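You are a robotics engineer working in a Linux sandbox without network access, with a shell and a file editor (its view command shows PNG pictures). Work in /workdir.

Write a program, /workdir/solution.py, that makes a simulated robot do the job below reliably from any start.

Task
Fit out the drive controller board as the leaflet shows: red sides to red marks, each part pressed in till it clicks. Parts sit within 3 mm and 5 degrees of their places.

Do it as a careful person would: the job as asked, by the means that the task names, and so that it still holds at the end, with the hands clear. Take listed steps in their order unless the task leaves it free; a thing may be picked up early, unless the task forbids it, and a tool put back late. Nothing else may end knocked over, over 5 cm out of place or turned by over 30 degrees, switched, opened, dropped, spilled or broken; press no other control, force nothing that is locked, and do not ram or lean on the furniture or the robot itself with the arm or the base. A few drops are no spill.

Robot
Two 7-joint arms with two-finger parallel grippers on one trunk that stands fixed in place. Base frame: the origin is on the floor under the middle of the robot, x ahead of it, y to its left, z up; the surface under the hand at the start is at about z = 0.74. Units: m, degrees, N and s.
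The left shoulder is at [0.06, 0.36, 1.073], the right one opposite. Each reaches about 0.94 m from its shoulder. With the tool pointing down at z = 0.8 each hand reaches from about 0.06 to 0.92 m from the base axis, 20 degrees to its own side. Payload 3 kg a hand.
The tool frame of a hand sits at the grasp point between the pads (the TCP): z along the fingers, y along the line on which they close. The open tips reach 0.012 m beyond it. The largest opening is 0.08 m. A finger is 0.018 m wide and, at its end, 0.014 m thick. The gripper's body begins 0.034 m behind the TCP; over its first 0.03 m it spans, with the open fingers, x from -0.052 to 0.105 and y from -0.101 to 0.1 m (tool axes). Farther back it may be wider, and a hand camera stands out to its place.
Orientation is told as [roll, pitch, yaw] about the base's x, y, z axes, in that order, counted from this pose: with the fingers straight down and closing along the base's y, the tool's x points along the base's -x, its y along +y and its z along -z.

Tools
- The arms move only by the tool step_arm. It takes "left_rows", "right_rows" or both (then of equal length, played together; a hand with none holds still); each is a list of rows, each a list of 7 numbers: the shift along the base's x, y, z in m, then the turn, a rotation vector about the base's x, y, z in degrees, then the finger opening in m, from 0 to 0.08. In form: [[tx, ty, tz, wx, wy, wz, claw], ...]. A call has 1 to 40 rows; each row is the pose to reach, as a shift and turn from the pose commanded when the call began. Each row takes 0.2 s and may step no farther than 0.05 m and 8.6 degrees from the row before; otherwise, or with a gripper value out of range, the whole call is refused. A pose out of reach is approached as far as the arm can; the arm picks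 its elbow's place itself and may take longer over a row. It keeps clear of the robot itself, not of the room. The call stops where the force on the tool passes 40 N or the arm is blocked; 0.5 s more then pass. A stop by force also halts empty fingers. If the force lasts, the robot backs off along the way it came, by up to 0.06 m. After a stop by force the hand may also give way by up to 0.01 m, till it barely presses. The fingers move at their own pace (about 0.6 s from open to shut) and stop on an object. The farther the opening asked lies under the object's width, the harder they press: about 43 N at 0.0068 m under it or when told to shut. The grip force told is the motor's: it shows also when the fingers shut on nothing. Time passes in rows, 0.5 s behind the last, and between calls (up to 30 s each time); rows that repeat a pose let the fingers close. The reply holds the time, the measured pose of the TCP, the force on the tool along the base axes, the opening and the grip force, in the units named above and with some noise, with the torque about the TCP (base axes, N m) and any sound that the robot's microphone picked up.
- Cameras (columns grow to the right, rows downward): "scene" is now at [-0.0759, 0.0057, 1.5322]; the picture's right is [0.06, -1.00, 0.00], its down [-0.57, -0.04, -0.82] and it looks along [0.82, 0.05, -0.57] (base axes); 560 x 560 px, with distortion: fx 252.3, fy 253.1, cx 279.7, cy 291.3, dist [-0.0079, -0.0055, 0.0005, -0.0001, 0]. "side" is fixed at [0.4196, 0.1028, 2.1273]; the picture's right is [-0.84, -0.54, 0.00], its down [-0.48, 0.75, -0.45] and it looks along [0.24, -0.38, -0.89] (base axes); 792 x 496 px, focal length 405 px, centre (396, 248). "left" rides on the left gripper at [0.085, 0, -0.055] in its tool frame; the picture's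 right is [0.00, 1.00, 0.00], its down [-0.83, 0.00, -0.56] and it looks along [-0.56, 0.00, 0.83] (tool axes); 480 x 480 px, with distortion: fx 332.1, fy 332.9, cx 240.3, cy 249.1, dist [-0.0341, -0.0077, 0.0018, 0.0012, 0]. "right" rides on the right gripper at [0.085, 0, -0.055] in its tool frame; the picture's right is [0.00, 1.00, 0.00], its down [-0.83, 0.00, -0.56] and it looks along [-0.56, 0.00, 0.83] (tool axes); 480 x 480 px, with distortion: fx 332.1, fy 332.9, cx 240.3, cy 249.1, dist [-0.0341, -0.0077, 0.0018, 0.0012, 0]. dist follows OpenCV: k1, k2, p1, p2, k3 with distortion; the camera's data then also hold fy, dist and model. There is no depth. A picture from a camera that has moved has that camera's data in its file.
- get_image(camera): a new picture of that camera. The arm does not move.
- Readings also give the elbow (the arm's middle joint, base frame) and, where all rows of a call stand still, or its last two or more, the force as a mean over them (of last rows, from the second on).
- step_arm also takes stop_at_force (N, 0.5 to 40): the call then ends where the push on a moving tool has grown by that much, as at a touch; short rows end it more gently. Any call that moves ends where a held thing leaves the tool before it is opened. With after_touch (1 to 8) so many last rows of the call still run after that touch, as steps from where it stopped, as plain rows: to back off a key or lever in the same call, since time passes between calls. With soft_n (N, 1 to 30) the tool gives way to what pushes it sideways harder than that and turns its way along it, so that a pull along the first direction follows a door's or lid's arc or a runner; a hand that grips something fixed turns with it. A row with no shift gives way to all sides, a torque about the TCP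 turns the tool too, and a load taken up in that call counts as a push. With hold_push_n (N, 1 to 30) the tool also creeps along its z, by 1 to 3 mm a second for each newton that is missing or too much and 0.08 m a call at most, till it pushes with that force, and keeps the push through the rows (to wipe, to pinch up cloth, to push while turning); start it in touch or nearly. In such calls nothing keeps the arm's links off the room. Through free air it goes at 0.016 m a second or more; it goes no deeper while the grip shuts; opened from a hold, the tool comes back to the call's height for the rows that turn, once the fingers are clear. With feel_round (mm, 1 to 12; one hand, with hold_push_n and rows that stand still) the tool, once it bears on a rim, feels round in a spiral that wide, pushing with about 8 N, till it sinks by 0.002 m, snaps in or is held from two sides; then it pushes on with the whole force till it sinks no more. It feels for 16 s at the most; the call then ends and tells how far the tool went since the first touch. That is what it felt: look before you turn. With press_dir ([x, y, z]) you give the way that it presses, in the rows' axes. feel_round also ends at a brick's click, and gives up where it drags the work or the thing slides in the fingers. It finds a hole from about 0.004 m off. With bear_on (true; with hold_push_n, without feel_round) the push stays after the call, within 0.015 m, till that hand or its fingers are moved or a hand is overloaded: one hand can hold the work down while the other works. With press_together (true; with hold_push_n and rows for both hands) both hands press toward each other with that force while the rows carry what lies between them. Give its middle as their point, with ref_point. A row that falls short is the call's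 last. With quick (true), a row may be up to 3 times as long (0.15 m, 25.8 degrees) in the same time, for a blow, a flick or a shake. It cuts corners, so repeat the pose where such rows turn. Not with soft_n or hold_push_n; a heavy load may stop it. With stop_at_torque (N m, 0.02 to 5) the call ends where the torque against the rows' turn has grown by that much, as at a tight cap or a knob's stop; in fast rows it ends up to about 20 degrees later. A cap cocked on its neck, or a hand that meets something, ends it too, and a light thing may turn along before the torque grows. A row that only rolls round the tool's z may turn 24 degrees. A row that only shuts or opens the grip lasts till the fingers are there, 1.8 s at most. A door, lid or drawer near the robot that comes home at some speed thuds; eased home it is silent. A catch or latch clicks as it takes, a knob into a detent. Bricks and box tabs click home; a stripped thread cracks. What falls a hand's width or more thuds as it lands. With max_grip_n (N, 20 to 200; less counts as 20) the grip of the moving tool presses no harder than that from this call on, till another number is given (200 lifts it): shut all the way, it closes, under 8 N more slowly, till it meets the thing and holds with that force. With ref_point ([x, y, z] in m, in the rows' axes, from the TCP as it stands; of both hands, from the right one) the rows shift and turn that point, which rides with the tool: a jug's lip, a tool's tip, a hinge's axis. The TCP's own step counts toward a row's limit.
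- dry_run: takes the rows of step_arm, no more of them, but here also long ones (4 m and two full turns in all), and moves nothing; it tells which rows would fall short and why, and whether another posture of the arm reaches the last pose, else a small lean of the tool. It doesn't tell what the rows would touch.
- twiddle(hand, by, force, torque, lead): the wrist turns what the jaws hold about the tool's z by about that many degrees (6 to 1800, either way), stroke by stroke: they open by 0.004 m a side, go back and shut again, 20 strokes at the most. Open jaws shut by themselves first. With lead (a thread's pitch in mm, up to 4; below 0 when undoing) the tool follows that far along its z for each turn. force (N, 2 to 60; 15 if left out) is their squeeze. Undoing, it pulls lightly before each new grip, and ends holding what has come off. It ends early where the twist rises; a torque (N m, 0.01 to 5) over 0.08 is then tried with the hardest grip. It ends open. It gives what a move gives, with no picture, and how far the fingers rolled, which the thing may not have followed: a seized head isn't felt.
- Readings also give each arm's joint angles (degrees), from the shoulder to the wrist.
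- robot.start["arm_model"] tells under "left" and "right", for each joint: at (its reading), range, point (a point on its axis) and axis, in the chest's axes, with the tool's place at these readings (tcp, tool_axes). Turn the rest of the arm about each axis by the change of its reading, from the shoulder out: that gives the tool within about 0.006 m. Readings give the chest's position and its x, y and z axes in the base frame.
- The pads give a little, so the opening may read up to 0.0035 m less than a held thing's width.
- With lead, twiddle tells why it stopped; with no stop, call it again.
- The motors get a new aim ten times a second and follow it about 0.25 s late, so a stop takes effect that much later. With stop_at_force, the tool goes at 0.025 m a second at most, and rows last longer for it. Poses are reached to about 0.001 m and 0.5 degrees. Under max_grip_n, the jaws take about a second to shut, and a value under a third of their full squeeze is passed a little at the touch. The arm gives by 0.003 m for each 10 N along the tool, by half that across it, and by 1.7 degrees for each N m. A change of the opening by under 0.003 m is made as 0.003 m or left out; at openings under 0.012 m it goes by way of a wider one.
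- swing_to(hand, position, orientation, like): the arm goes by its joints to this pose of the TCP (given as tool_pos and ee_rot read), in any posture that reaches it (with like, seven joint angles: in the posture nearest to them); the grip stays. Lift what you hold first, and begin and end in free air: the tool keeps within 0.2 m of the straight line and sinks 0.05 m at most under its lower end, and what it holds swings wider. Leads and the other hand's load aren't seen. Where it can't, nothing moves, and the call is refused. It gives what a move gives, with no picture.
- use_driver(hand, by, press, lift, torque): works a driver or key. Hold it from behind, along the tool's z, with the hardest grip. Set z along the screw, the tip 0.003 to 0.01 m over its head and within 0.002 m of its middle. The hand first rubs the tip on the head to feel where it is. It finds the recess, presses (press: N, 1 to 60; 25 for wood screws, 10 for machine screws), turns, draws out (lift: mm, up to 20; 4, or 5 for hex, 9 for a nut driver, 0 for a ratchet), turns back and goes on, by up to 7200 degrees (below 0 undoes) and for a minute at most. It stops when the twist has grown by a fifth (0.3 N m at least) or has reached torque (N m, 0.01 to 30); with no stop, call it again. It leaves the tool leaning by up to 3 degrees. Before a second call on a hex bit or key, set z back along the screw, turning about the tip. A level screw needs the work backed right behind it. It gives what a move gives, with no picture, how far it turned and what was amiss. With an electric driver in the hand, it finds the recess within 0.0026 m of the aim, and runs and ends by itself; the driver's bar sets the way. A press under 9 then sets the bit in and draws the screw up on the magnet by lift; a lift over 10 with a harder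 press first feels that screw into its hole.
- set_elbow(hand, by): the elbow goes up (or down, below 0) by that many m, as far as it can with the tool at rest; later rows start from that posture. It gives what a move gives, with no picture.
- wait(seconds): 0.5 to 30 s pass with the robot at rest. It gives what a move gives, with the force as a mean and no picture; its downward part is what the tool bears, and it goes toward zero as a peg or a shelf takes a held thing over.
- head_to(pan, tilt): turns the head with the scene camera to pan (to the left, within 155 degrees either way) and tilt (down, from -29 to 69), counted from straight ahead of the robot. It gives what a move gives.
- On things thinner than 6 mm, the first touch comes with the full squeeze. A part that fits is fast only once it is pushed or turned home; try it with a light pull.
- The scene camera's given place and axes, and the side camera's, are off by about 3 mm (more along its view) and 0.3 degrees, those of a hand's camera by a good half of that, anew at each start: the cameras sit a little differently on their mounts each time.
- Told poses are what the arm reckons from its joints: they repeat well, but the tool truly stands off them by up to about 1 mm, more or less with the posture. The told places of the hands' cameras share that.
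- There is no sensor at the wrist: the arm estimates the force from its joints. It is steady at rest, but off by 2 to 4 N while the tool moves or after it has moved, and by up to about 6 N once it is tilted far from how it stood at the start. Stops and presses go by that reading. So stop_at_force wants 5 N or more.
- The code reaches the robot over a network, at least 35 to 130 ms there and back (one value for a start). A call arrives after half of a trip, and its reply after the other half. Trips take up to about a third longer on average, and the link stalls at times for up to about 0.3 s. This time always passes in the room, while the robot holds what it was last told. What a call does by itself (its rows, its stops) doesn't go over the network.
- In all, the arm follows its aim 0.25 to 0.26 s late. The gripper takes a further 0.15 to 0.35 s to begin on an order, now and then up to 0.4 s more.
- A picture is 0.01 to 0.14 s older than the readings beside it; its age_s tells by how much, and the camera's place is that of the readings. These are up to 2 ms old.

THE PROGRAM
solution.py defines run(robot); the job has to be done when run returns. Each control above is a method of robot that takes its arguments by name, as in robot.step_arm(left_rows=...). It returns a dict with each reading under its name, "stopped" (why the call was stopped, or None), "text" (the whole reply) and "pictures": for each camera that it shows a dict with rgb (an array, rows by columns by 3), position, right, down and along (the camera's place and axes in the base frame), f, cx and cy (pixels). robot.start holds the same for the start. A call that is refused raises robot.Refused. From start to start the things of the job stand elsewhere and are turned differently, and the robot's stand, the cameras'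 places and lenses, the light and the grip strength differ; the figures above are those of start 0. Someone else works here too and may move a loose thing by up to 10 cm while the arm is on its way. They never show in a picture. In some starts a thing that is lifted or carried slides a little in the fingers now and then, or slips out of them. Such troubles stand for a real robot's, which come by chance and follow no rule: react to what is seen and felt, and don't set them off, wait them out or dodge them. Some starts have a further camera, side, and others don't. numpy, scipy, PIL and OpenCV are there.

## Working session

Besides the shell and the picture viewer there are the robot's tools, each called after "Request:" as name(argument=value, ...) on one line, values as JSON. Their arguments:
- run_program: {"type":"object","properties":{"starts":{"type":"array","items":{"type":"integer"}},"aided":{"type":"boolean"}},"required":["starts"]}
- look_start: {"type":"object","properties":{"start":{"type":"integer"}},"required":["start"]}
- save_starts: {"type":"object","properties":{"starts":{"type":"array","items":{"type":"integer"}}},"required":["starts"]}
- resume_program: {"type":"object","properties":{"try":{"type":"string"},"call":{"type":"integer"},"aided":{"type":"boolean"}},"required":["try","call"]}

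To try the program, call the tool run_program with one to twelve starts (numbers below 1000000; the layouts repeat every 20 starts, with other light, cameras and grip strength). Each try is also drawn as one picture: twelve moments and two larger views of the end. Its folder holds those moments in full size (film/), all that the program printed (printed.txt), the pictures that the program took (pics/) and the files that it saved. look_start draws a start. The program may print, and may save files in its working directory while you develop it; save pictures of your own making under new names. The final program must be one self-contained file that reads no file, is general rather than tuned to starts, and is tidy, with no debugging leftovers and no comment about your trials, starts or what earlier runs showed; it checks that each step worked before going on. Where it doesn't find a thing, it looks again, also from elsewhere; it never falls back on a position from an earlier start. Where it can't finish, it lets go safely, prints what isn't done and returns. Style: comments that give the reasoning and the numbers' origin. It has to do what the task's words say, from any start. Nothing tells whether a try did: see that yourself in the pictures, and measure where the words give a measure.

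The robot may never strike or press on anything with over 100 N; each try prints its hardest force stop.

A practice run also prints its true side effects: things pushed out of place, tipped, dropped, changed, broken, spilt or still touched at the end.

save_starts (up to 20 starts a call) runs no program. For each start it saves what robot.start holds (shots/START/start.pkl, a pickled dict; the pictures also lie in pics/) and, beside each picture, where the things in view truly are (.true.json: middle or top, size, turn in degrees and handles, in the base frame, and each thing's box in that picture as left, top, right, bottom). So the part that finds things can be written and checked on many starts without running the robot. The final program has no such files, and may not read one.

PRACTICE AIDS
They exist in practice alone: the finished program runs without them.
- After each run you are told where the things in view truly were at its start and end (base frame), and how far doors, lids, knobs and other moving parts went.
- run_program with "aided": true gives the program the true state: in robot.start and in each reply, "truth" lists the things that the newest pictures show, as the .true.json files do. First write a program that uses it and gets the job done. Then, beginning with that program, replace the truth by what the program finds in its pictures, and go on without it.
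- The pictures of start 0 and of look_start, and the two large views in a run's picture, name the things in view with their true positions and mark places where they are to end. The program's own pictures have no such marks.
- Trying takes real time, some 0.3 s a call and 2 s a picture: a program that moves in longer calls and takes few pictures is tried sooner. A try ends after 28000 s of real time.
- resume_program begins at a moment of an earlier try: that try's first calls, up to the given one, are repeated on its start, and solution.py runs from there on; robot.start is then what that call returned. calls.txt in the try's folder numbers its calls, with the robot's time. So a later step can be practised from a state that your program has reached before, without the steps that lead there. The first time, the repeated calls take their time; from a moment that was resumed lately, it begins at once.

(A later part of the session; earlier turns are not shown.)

View /workdir/start0/pics/000_scene.png

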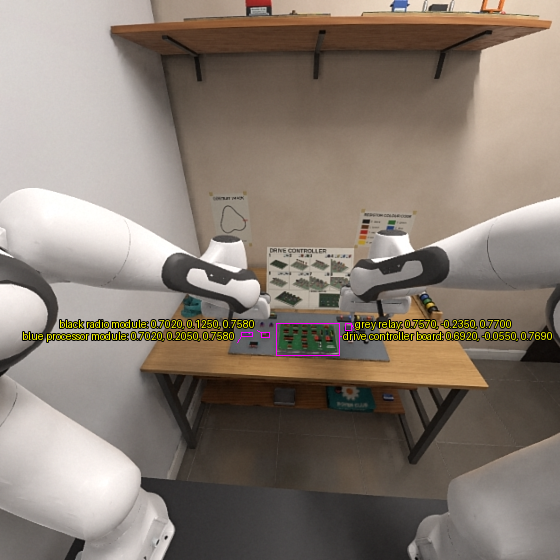

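```bash
cd /workdir; cat runs/010_start6/printed.txt | head -30; sed -n '/===== PACK/,/===== MOTOR 2/p' runs/010_start6/trace.txt | cut -c1-220
```

```text
start 6
real 1334 s
===== PACK #25
  #26 t58 r travel<look_at pos [ 689.6 -263.2  897.5] d [-0.1   0.   -0.19] [0.0, 0.1, -0.1] F [1.7, 0.0, -1.2] gap 80.1  
  #27 look 7 look_at<survey
  SURVEY 2s 30
  SIGHT orange terminal block [  -0.     -0.    -90.    826.19 -335.07  751.69]
  #28 t64 r travel<pick pos [ 826.1 -335.4  829.3] d [-0.09 -0.33 -0.39] [0.0, 0.1, -0.1] F [1.2, -0.2, -1.0] gap 50.0  
  #29 look 8 pick<do
  MATCH orange terminal block pick<do 0.96 [   0.      0.    -90.    824.79 -333.67  751.69]
  FIT orange terminal block pick<do [8] d [ 0.7  -0.    0.14  0.26  0.02  0.03] sup 0.87 at [ 824.81 -333.92  751.71]
  #30 t65 r pick<do pos [ 824.4 -334.4  800.6] d [-0.41 -0.48 -0.11] [-0.1, 0.0, -0.1] F [1.1, -0.5, -0.3] gap 24.0  
  #31 t67 r pick<do pos [ 825.2 -334.3  774.1] d [ 0.39 -0.38 -0.61] [-0.1, 0.0, 0.0] F [2.2, -0.9, -0.8] gap 24.0  
  #32 look 9 pick<do
  FIT orange terminal block pick<do [8, 9] d [ 0.79 -0.    0.14  0.2   0.01  0.17] sup 0.82 at [ 824.8  -333.87  751.85]
  #33 t69 r grip<pick pos [ 825.2 -334.3  774.3] d [ 0.39 -0.38 -0.41] [-0.1, 0.0, 0.0] F [1.9, -0.9, 0.1] gap 15.3  
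  #34 t70 r pick<do pos [ 825.1 -334.1  788.4] d [ 0.29 -0.18 -0.31] [-0.1, 0.1, -0.1] F [1.3, -0.9, -1.1] gap 15.3  
  #35 t72 r travel<insert pos [ 754.5 -133.3  816.8] d [ 0.25 -1.11 -0.02] [-0.1, 0.9, -0.3] F [1.2, -1.4, 0.6] gap 15.3  
  #36 t74 r insert<do pos [ 754.2 -132.3  803.4] d [-0.08 -0.11 -0.42] [0.0, 0.9, -0.2] F [2.1, -3.0, -0.6] gap 15.3  
  #37 look 10 measure<insert
  MATCH BOARD measure<insert 0.43 [  0.09  -0.13 -90.05 693.62 -48.16 767.69]
  FIT BOARD measure<insert [10] d [-0.    0.01  0.07  0.34 -0.38  0.07] sup 0.70 at [693.24 -48.5  767.75]
  FIT orange terminal block measure<insert [10] d [-0.13  0.02 -0.    0.06  0.12  0.04] sup 0.52 at [ 0.29 -0.06 22.4 ]
  #38 t76 r land<insert pos [ 754.  -132.2  800. ] d [ 0.15  0.2  -0.33] [0.0, 0.9, -0.2] F [0.8, -1.4, -0.9] gap 15.3  
  #39 t78 r push<insert pos [ 753.7 -132.3  792.6] d [-0.15  0.1  -0.23] [0.0, 0.5, -0.2] F [1.1, -1.9, -0.7] gap 15.3  
  #40 t79 r push<insert pos [ 753.9 -132.1  792.3] d [0.05 0.3  3.47] [0.0, 0.5, -0.2] F [-2.0, -3.0, 6.7] gap 15.3  
  #41 t81 r push<insert pos [ 753.8 -132.1  792.2] d [1.16 0.69 7.37] [0.2, 0.3, -0.2] F [-1.8, -1.7, 11.0] gap 15.3  
  #42 t83 r push<insert pos [ 753.9 -132.2  791.2] d [ 1.89  0.8  10.37] [0.2, 0.3, -0.2] F [-1.0, -2.4, 16.3] gap 15.3  ['heard: snap']
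  #43 t84 r relax<insert pos [ 753.9 -132.2  791.2] d [0. 0. 0.] [0.1, 0.6, -0.2] F [2.0, -1.8, 0.1] gap 15.3  
  #44 t86 r grip<insert pos [ 753.9 -132.2  791.2] d [0. 0. 0.] [0.1, 0.6, -0.2] F [1.3, -1.5, -0.1] gap 19.4  
  #45 t87 r insert<do pos [ 753.7 -132.3  807.7] d [-0.2 -0.1 -0.4] [0.2, 0.6, -0.3] F [1.5, -1.8, -0.6] gap 19.4  
  #46 t89 r travel<look_at pos [ 744.6 -132.3  837.8] d [-0.01  0.17  0.05] [0.3, -0.1, -0.3] F [0.3, -0.7, -0.1] gap 80.1  
  #47 look 11 look_at<inspect
  FIT BOARD inspect<do [11] d [-0.01  0.01 -0.   -0.03  0.1   0.08] sup 0.79 at [693.34 -48.47 767.83]
  FIT orange terminal block inspect<do [11] d [-0.03  0.02  0.02  0.05  0.18  0.  ] sup 0.78 at [ 753.65 -132.49  769.  ]
===== MOTOR 1 #47
  #48 t95 r travel<park pos [ 499.6 -360.1  967.6] d [-0.4  -0.1  -0.23] [0.2, 0.0, -0.2] F [1.3, 0.3, -0.9] gap 80.1  
  #49 t97 l travel<look_at pos [689.  166.4 897.1] d [-0.5  -0.15 -0.73] [0.0, 0.0, 0.1] F [-1.8, 0.4, 0.7] gap 79.7  
  #50 look 12 look_at<survey
  SURVEY 5s 54
  SIGHT green terminal block [ -0.    -0.   -90.   824.67 152.52 751.83]
  #51 t103 l travel<pick pos [824.3 152.3 829. ] d [ 0.11 -0.22 -1.44] [0.0, -3.6, 0.0] F [0.5, 1.3, 1.5] gap 49.8  
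  #52 look 13 pick<do
  MATCH green terminal block pick<do 0.97 [ -0.    -0.   -90.   826.07 152.52 751.83]
  FIT green terminal block pick<do [13] d [ 0.84 -0.   -0.2  -0.23 -0.13  0.03] sup 0.83 at [825.95 152.75 751.86]
  #53 t104 l pick<do pos [825.6 152.7 801.1] d [ 0.14 -0.06 -0.37] [0.0, -3.7, 0.0] F [-1.2, -0.4, 0.6] gap 28.7  
  #54 t106 l pick<do pos [825.8 152.3 774.8] d [ 0.34 -0.46 -0.67] [0.0, -3.7, 0.1] F [0.3, 0.9, -0.4] gap 28.7  
  #55 look 14 pick<do
  FIT green terminal block pick<do [13, 14] d [ 0.8  -0.   -0.17 -0.25 -0.15  0.07] sup 0.53 at [825.92 152.78 751.9 ]
  #56 t108 l grip<pick pos [825.8 152.2 775. ] d [ 0.34 -0.56 -0.47] [0.0, -3.7, 0.0] F [0.9, 0.9, 0.0] gap 20.4  
  #57 t109 l pick<do pos [825.3 152.3 788.3] d [-0.16 -0.46 -1.17] [0.0, -3.6, 0.1] F [-0.3, 1.3, 0.2] gap 20.4  
  #58 t111 l travel<insert pos [753.2  40.7 817.6] d [-0.28 -0.87 -0.35] [0.1, -3.1, 0.2] F [0.3, 0.8, 0.7] gap 20.4  
  #59 t112 l insert<do pos [753.9  41.3 804.1] d [ 0.39 -0.26 -0.45] [0.0, -3.0, 0.2] F [-0.3, -0.4, 0.7] gap 20.4  
  #60 look 15 measure<insert
  MATCH BOARD measure<insert 0.36 [  0.09  -0.12 -89.98 693.34 -48.47 767.83]
  FIT BOARD measure<insert [15] d [ 0.01 -0.   -0.16 -0.35 -0.29  0.6 ] sup 0.93 at [693.05 -48.12 768.43]
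  FIT green terminal block measure<insert [15] d [-0.63 -0.01 -0.   -0.07  0.43  0.18] sup 0.29 at [ 0.93  0.07 22.91]
  #61 t114 l land<insert pos [753.   41.2 800.6] d [ 0.21 -0.47 -0.87] [0.0, -3.5, 0.1] F [-0.9, 0.9, 0.4] gap 20.4  
  #62 t116 l land<insert pos [752.4  41.3 801.9] d [-0.24 -0.71 -0.18] [0.0, -3.6, -0.4] F [-0.6, 1.2, 1.5] gap 20.4  
  #63 t118 l land<insert pos [753.6  41.4 801.7] d [ 0.79 -0.76 -0.2 ] [0.0, -3.6, -0.4] F [-0.4, 0.3, 0.7] gap 20.4  
  #64 t119 l land<insert pos [752.9  41.3 801.9] d [ 0.33 -0.94  0.07] [0.0, -3.6, -0.4] F [0.6, 0.3, 0.2] gap 20.4  
  #65 t121 l land<insert pos [752.7  41.8 801.4] d [ 0.16 -0.53 -0.34] [0.0, -3.6, 0.1] F [-0.8, 0.6, 1.7] gap 20.4  
  #66 t123 l push<insert pos [752.9  41.7 794.2] d [ 0.36 -0.63 -0.04] [0.0, -3.6, 0.1] F [-0.6, 0.6, 0.2] gap 20.4  
  #67 t124 l push<insert pos [753.1  41.5 793.2] d [ 0.56 -0.83  2.96] [0.0, -3.6, 0.1] F [-2.7, 1.3, 6.2] gap 20.4  
  #68 t126 l push<insert pos [752.9  41.5 792.9] d [ 1.43 -1.32  6.66] [-0.2, -4.0, 0.1] F [-2.7, 0.7, 12.4] gap 20.4  
  #69 t128 l push<insert pos [753.2  41.9 791.7] d [ 2.3  -1.18  9.46] [-0.3, -3.9, 0.1] F [-1.3, 1.7, 15.9] gap 20.4  ['heard: snap']
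  #70 t129 l relax<insert pos [753.3  41.9 791.7] d [0.1 0.  0. ] [-0.3, -3.6, 0.1] F [-0.6, 0.9, 3.4] gap 20.4  
  #71 t131 l grip<insert pos [753.2  41.8 790.7] d [ 0.  -0.1 -1. ] [-0.3, -3.6, 0.1] F [-1.3, 0.9, 0.5] gap 24.5  
  #72 t132 l insert<do pos [753.2  41.8 808.1] d [ 0.  -0.1 -0.5] [-0.4, -3.7, 0.1] F [-1.0, 0.9, -0.4] gap 24.5  
  #73 t134 l travel<look_at pos [744.7  41.2 837.7] d [ 0.11 -0.54 -0.73] [-0.1, 0.0, 0.1] F [0.0, 1.3, 1.2] gap 80.1  
  #74 look 16 look_at<inspect
  FIT BOARD inspect<do [16] d [-0.   -0.04 -0.11 -0.32 -0.38 -0.01] sup 0.95 at [692.67 -47.8  768.42]
  FIT green terminal block inspect<do [16] d [-0.03 -0.04  0.02 -0.01  0.23  0.  ] sup 0.77 at [753.38  41.95 769.47]
===== MOTOR 2 #74
```

```bash
cd /workdir; cat dev/pushes.py; for r in 010_start6 010_start7 010_start8 008_start1; do echo == $r; python dev/pushes.py $r | cut -c1-230; done
```

```text
import re,sys
z0=None
for l in open(f'/workdir/runs/{sys.argv[1]}/trace.txt'):
    l=l.rstrip()
    if l.startswith('====='): print('\n'+l[6:],end=' '); z0=None
    if l.startswith('  !'): print(l[2:],end=' ')
    m=re.match(r'\s+#(\d+) t\d+ \w (\S+) pos \[(.*?)\] d \[(.*?)\] \[(.*?)\] F \[(.*?)\] gap (\S+)(.*)',l)
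    if m:
        p=[float(x) for x in m[3].split()]; F=[float(x) for x in m[6].split(',')]
        if m[2].startswith('land'): print('L',end=''); z0=p
        if m[2].startswith('grip<pick') or m[2].startswith('grip<take'): print('gap',m[7],end=' ')
        if m[2].startswith('push') and z0: print(' %s%.1f:%.0f%s'%('P' if 'press' in m[2] else '',z0[2]-p[2],F[2],'*(%.0f,%.0f)'%(F[0],F[1]) if 'snap' in m[8] else ''),end='')
        if m[2].startswith('relax'): print(' | ',end='')
print()
== 010_start6

PACK #25 gap 15.3 L 7.4:-1 7.7:7 7.8:11 8.8:16*(-1,-2) | 
MOTOR 1 #47 gap 20.4 LLLLL 7.2:0 8.2:6 8.5:12 9.7:16*(-1,2) | 
MOTOR 2 #74 gap 20.4 LLLL 6.8:1 7.1:9 7.2:12 7.2:19 8.3:23*(-2,2) | 
MOTOR 3 #98 gap 20.4 LLL 8.0:0 8.4:6 8.5:11 8.7:17 9.4:20*(1,0) | 
MOTOR 4 #121 gap 20.4 L 6.4:0 7.7:6 7.8:11 7.9:16 8.9:20*(0,3) | 
DRIVE 1 #142 gap 8.2 L 1.8:12 2.3:14 4.2:20 7.0:20*(-5,3) | 
DRIVE 2 #162 gap 8.2 LLLL 2.2:9 2.7:15 4.0:18 4.6:24 8.0:24*(-3,2) | 
DRIVE 3 #186 gap 8.2 LLLLL 2.5:10 2.9:15 3.0:21 4.8:24 8.6:2*(-1,1) | 
DRIVE 4 #211 gap 8.2 LL 2.1:9 2.4:13 4.2:17 4.7:22 8.1:24*(-2,3) | 
10 A #233 gap 4.3 L 2.8:10 3.3:16 7.9:16*(0,0) | 
15 A #253 gap 4.3 L 2.9:7 3.4:14 8.2:12*(2,-0) | 
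20 A #272 gap 4.3 LLL 3.5:8 3.7:14 6.4:15 8.6:18*(-3,-1) | 
RADIO #294 gap 32.8 LLLL 3.3:10 3.7:14 4.0:21 5.5:24 8.5:25*(-2,4) | 
PROCESSOR #319 gap 44.4 LLLLLLL 3.3:10 4.7:13 7.7:14*(-1,1) | 
DISPLAY #344 gap 39.1 LLLLL 2.1:12 2.9:15 4.0:21 6.8:22*(-1,1) | 
GYRO #376 gap 20.7 L 2.6:9 2.9:16 4.9:20 | LL P4.1:-0 P5.3:5 P6.0:11 P6.4:16 P9.3:20*(-2,-4)
RELAY 1 #406 gap 22.3 L 2.8:9 4.8:13 5.7:18 9.5:18*(0,-2) | 
RELAY 2 #426 gap 22.3 LLLL 4.3:7 5.3:12 6.4:18 8.9:18 10.5:23*(-1,-4) | 
SPEED #450 gap 19.0 LLLL 8.2:0 12.1:-1 12.4:5 12.5:12 12.6:20 13.0:27 15.1:31*(-1,-4) | 
== 010_start7

PACK #25 gap 15.2 LLLLL 7.1:3 7.5:7 7.6:13 8.9:18*(-3,-1) | 
MOTOR 1 #51 gap 20.2 LL 7.0:0 7.9:5 8.0:11 8.1:17 8.2:23 9.4:27*(-1,1) | 
MOTOR 2 #77 gap 20.2 LL 7.2:0 7.7:5 7.8:11 8.9:14*(2,0) | 
MOTOR 3 #98 gap 20.2 LLL 7.9:2 8.2:7 8.3:15 8.4:19 9.4:23*(-0,4) | 
MOTOR 4 #121 gap 20.2 LLLL 7.6:-1 7.7:4 7.9:10 8.0:15 8.1:19 8.4:25 9.2:30*(-6,5) | 
DRIVE 1 #147 gap 7.8 LL 2.8:10 3.2:15 4.9:18 7.8:20*(-1,1) | 
DRIVE 2 #168 gap 7.8 LL 2.7:10 3.2:15 5.0:18 7.8:20*(-3,3) | 
DRIVE 3 #189 gap 7.8 LLL 2.3:10 2.7:15 4.9:19 8.0:19*(-2,2) | 
DRIVE 4 #211 gap 8.0 LLL 3.0:9 3.5:13 7.7:11*(2,-0) | 
10 A #232 gap 4.1 LLL 3.3:8 3.3:15 3.4:22 3.5:28 10.6:22*(-3,1) | 
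15 A #256 gap 4.1 LL 3.4:10 5.5:14 8.3:16*(0,0) | 
20 A #276 gap 4.1 LLLLLL 3.3:9 3.5:16 3.8:21 8.6:20*(-2,-0) | 
RADIO #301 gap 32.7 LLLL 1.6:16 | L 3.2:10 3.4:15 | LL 0.9:12 2.4:17 5.5:18*(-4,1) | 
PROCESSOR #336 gap 44.4 LLLL 2.9:10 3.1:14 7.3:15*(1,-1) | 
DISPLAY #358 gap 38.6 LL 2.4:11 3.0:17 6.0:18 7.4:23*(-5,4) | 
GYRO #387 gap 20.7 L 2.4:11 2.9:18 5.3:22 | L P3.6:2 P5.7:7 P6.2:10 P7.3:16 P8.0:22*(-5,-5)
RELAY 1 #416 gap 22.3 LLLLL 4.3:7 5.4:12 6.3:16 7.3:22 10.9:23*(-2,0) | 
RELAY 2 #441 gap 22.3 LLLL 3.9:10 4.9:14 5.4:20 8.3:21 10.8:24*(-4,-1) | 
SPEED #465 gap 18.9 LLLL 7.8:2 11.8:2 12.4:7 13.4:13*(-1,-1) | 
== 010_start8

PACK #25 gap 15.2 LLLLLL 8.0:0 8.4:6 8.7:12 9.7:16*(-2,-2) | 
MOTOR 1 #52 gap 20.4 LL 1.1:12 1.4:18 | LL 1.6:12 1.6:17 | LL 1.3:10 1.3:13 | LLLLL 7.2:0 7.5:7 7.7:12 8.4:17*(-1,0) | 
MOTOR 2 #100 gap 20.4 LLL 7.0:2 7.2:7 7.3:13 7.5:18 8.8:24*(-6,5) | 
MOTOR 3 #123 gap 20.0 LL 0.4:11 0.4:16 | LLLLL 1.4:11 1.4:14 | LL 1.1:10 1.1:15 | LLL 6.9:2 7.0:7 7.1:12 7.3:17 8.1:22*(-4,0) | 
MOTOR 4 #170 gap 20.4 LL 6.3:3 6.9:6 7.0:11 7.0:17 7.1:23 7.3:28 8.6:33*(-10,8) | 
DRIVE 1 #194 gap 8.0 L 2.5:10 4.5:12 7.3:13*(0,2) | 
DRIVE 2 #213 gap 8.0 LL 2.6:8 3.5:12 4.5:16 5.4:22 8.3:22*(-3,3) | 
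DRIVE 3 #235 gap 8.0 LL 2.0:8 2.3:14 4.3:16 7.7:16*(-3,0) | 
DRIVE 4 #256 gap 8.0 LL 3.2:7 3.2:11 4.9:15 8.5:16*(0,-0) | 
10 A #277 gap 4.2 LLLL 4.5:4 5.0:10 8.8:10*(1,-1) | 
15 A #300 gap 4.2 L 3.7:7 4.9:12 8.6:12*(-1,-2) | 
20 A #319 gap 4.2 LLL 3.3:8 5.5:11 8.3:13*(0,-2) | 
RADIO #340 gap 32.8 LLLL 1.6:10 1.7:16 | LLLL 2.5:7 3.0:13 3.3:17 4.9:22 7.7:24*(-4,2) | 
PROCESSOR #374 gap 44.4 L 2.8:6 3.8:10 4.8:15 8.1:17*(2,2) | 
DISPLAY #394 gap 38.8 LL 2.8:8 3.8:13 6.8:15*(-4,0) | 
GYRO #414 gap 20.6 LLL 3.7:7 5.0:12 | L P3.0:1 P4.4:8 P5.0:12 P7.8:13*(1,-2)
RELAY 1 #443 gap 22.4 LL 3.9:6 4.6:12 5.4:17 8.1:19 10.7:23*(-2,-3) | 
RELAY 2 #465 gap 22.2 L 3.7:6 5.0:12 5.1:18 8.2:19 10.8:22*(-2,-2) | 
SPEED #486 gap 19.0 LLL 7.5:0 11.6:1 12.0:6 12.1:14 12.3:21 13.3:26*(-2,-4) | 
== 008_start1

PACK #25 gap 15.1 L 7.7:1 7.9:8 8.0:14 8.2:18 9.3:23*(-6,-3) | 
MOTOR 1 #48 gap 20.4 LL 7.2:0 7.7:7 7.9:13 8.6:17*(-3,2) | 
MOTOR 2 #72 gap 20.4 LLLL 7.1:2 7.6:8 7.6:13 7.7:19 7.8:24 9.1:28*(-7,2) | 
MOTOR 3 #97 gap 20.4 LLLL 7.3:-0 8.2:4 8.4:10 8.6:16 9.6:20*(-5,2) | 
MOTOR 4 #121 gap 20.4 LLLLL 7.5:-1 8.2:4 8.4:10 9.3:13*(1,-3) | 
DRIVE 1 #145 gap 7.9 LLLL 1.7:10 1.8:14 1.9:21 2.1:27 2.2:34 | LLLL 2.2:8 2.9:14 4.2:17 4.7:22 7.4:2*(0,-3) | 
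DRIVE 2 #181 gap 7.9 LLLLL 3.1:8 3.3:12 8.1:11*(-0,-1) | 
DRIVE 3 #204 gap 7.9 LLLL 2.5:7 2.6:14 4.3:16 7.7:17*(-1,-1) | 
DRIVE 4 #227 gap 7.9 LLL 3.6:5 4.0:10 5.4:14 8.2:16*(-1,1) | 
10 A #249 gap 4.1 LL 4.7:8 6.1:11 9.4:12*(2,-1) | 
15 A #270 gap 4.1 L 4.3:7 5.6:10 8.9:11*(1,0) | 
20 A #289 gap 4.1 L 3.5:8 3.8:13 8.5:11*(1,-0) | 
RADIO #308 gap 32.9 LLLL 2.5:10 2.8:14 4.5:18 6.8:21*(-2,0) | 
PROCESSOR #332 gap 44.2 LLLLL 3.1:9 5.0:12 8.0:14*(1,-1) | 
DISPLAY #355 gap 38.6 L 2.6:10 4.2:14 7.0:17*(-4,1) | 
GYRO #374 gap 21.1 LLLLL 3.2:9 4.6:13 | L P3.5:1 P4.6:7 P5.1:12 P7.1:17*(-0,-1)
RELAY 1 #405 gap 22.1 L 2.8:12 4.8:13 5.1:19 7.9:20 10.2:25*(-5,-2) | 
RELAY 2 #426 gap 22.1 LLLLL 2.5:11 4.1:13 4.7:21 7.3:22 9.5:25*(-2,-1) | 
SPEED #451 gap 19.0 LLL 8.1:2 11.7:2 12.0:8 12.1:15 12.2:23 13.7:28*(-3,-1) | 
```

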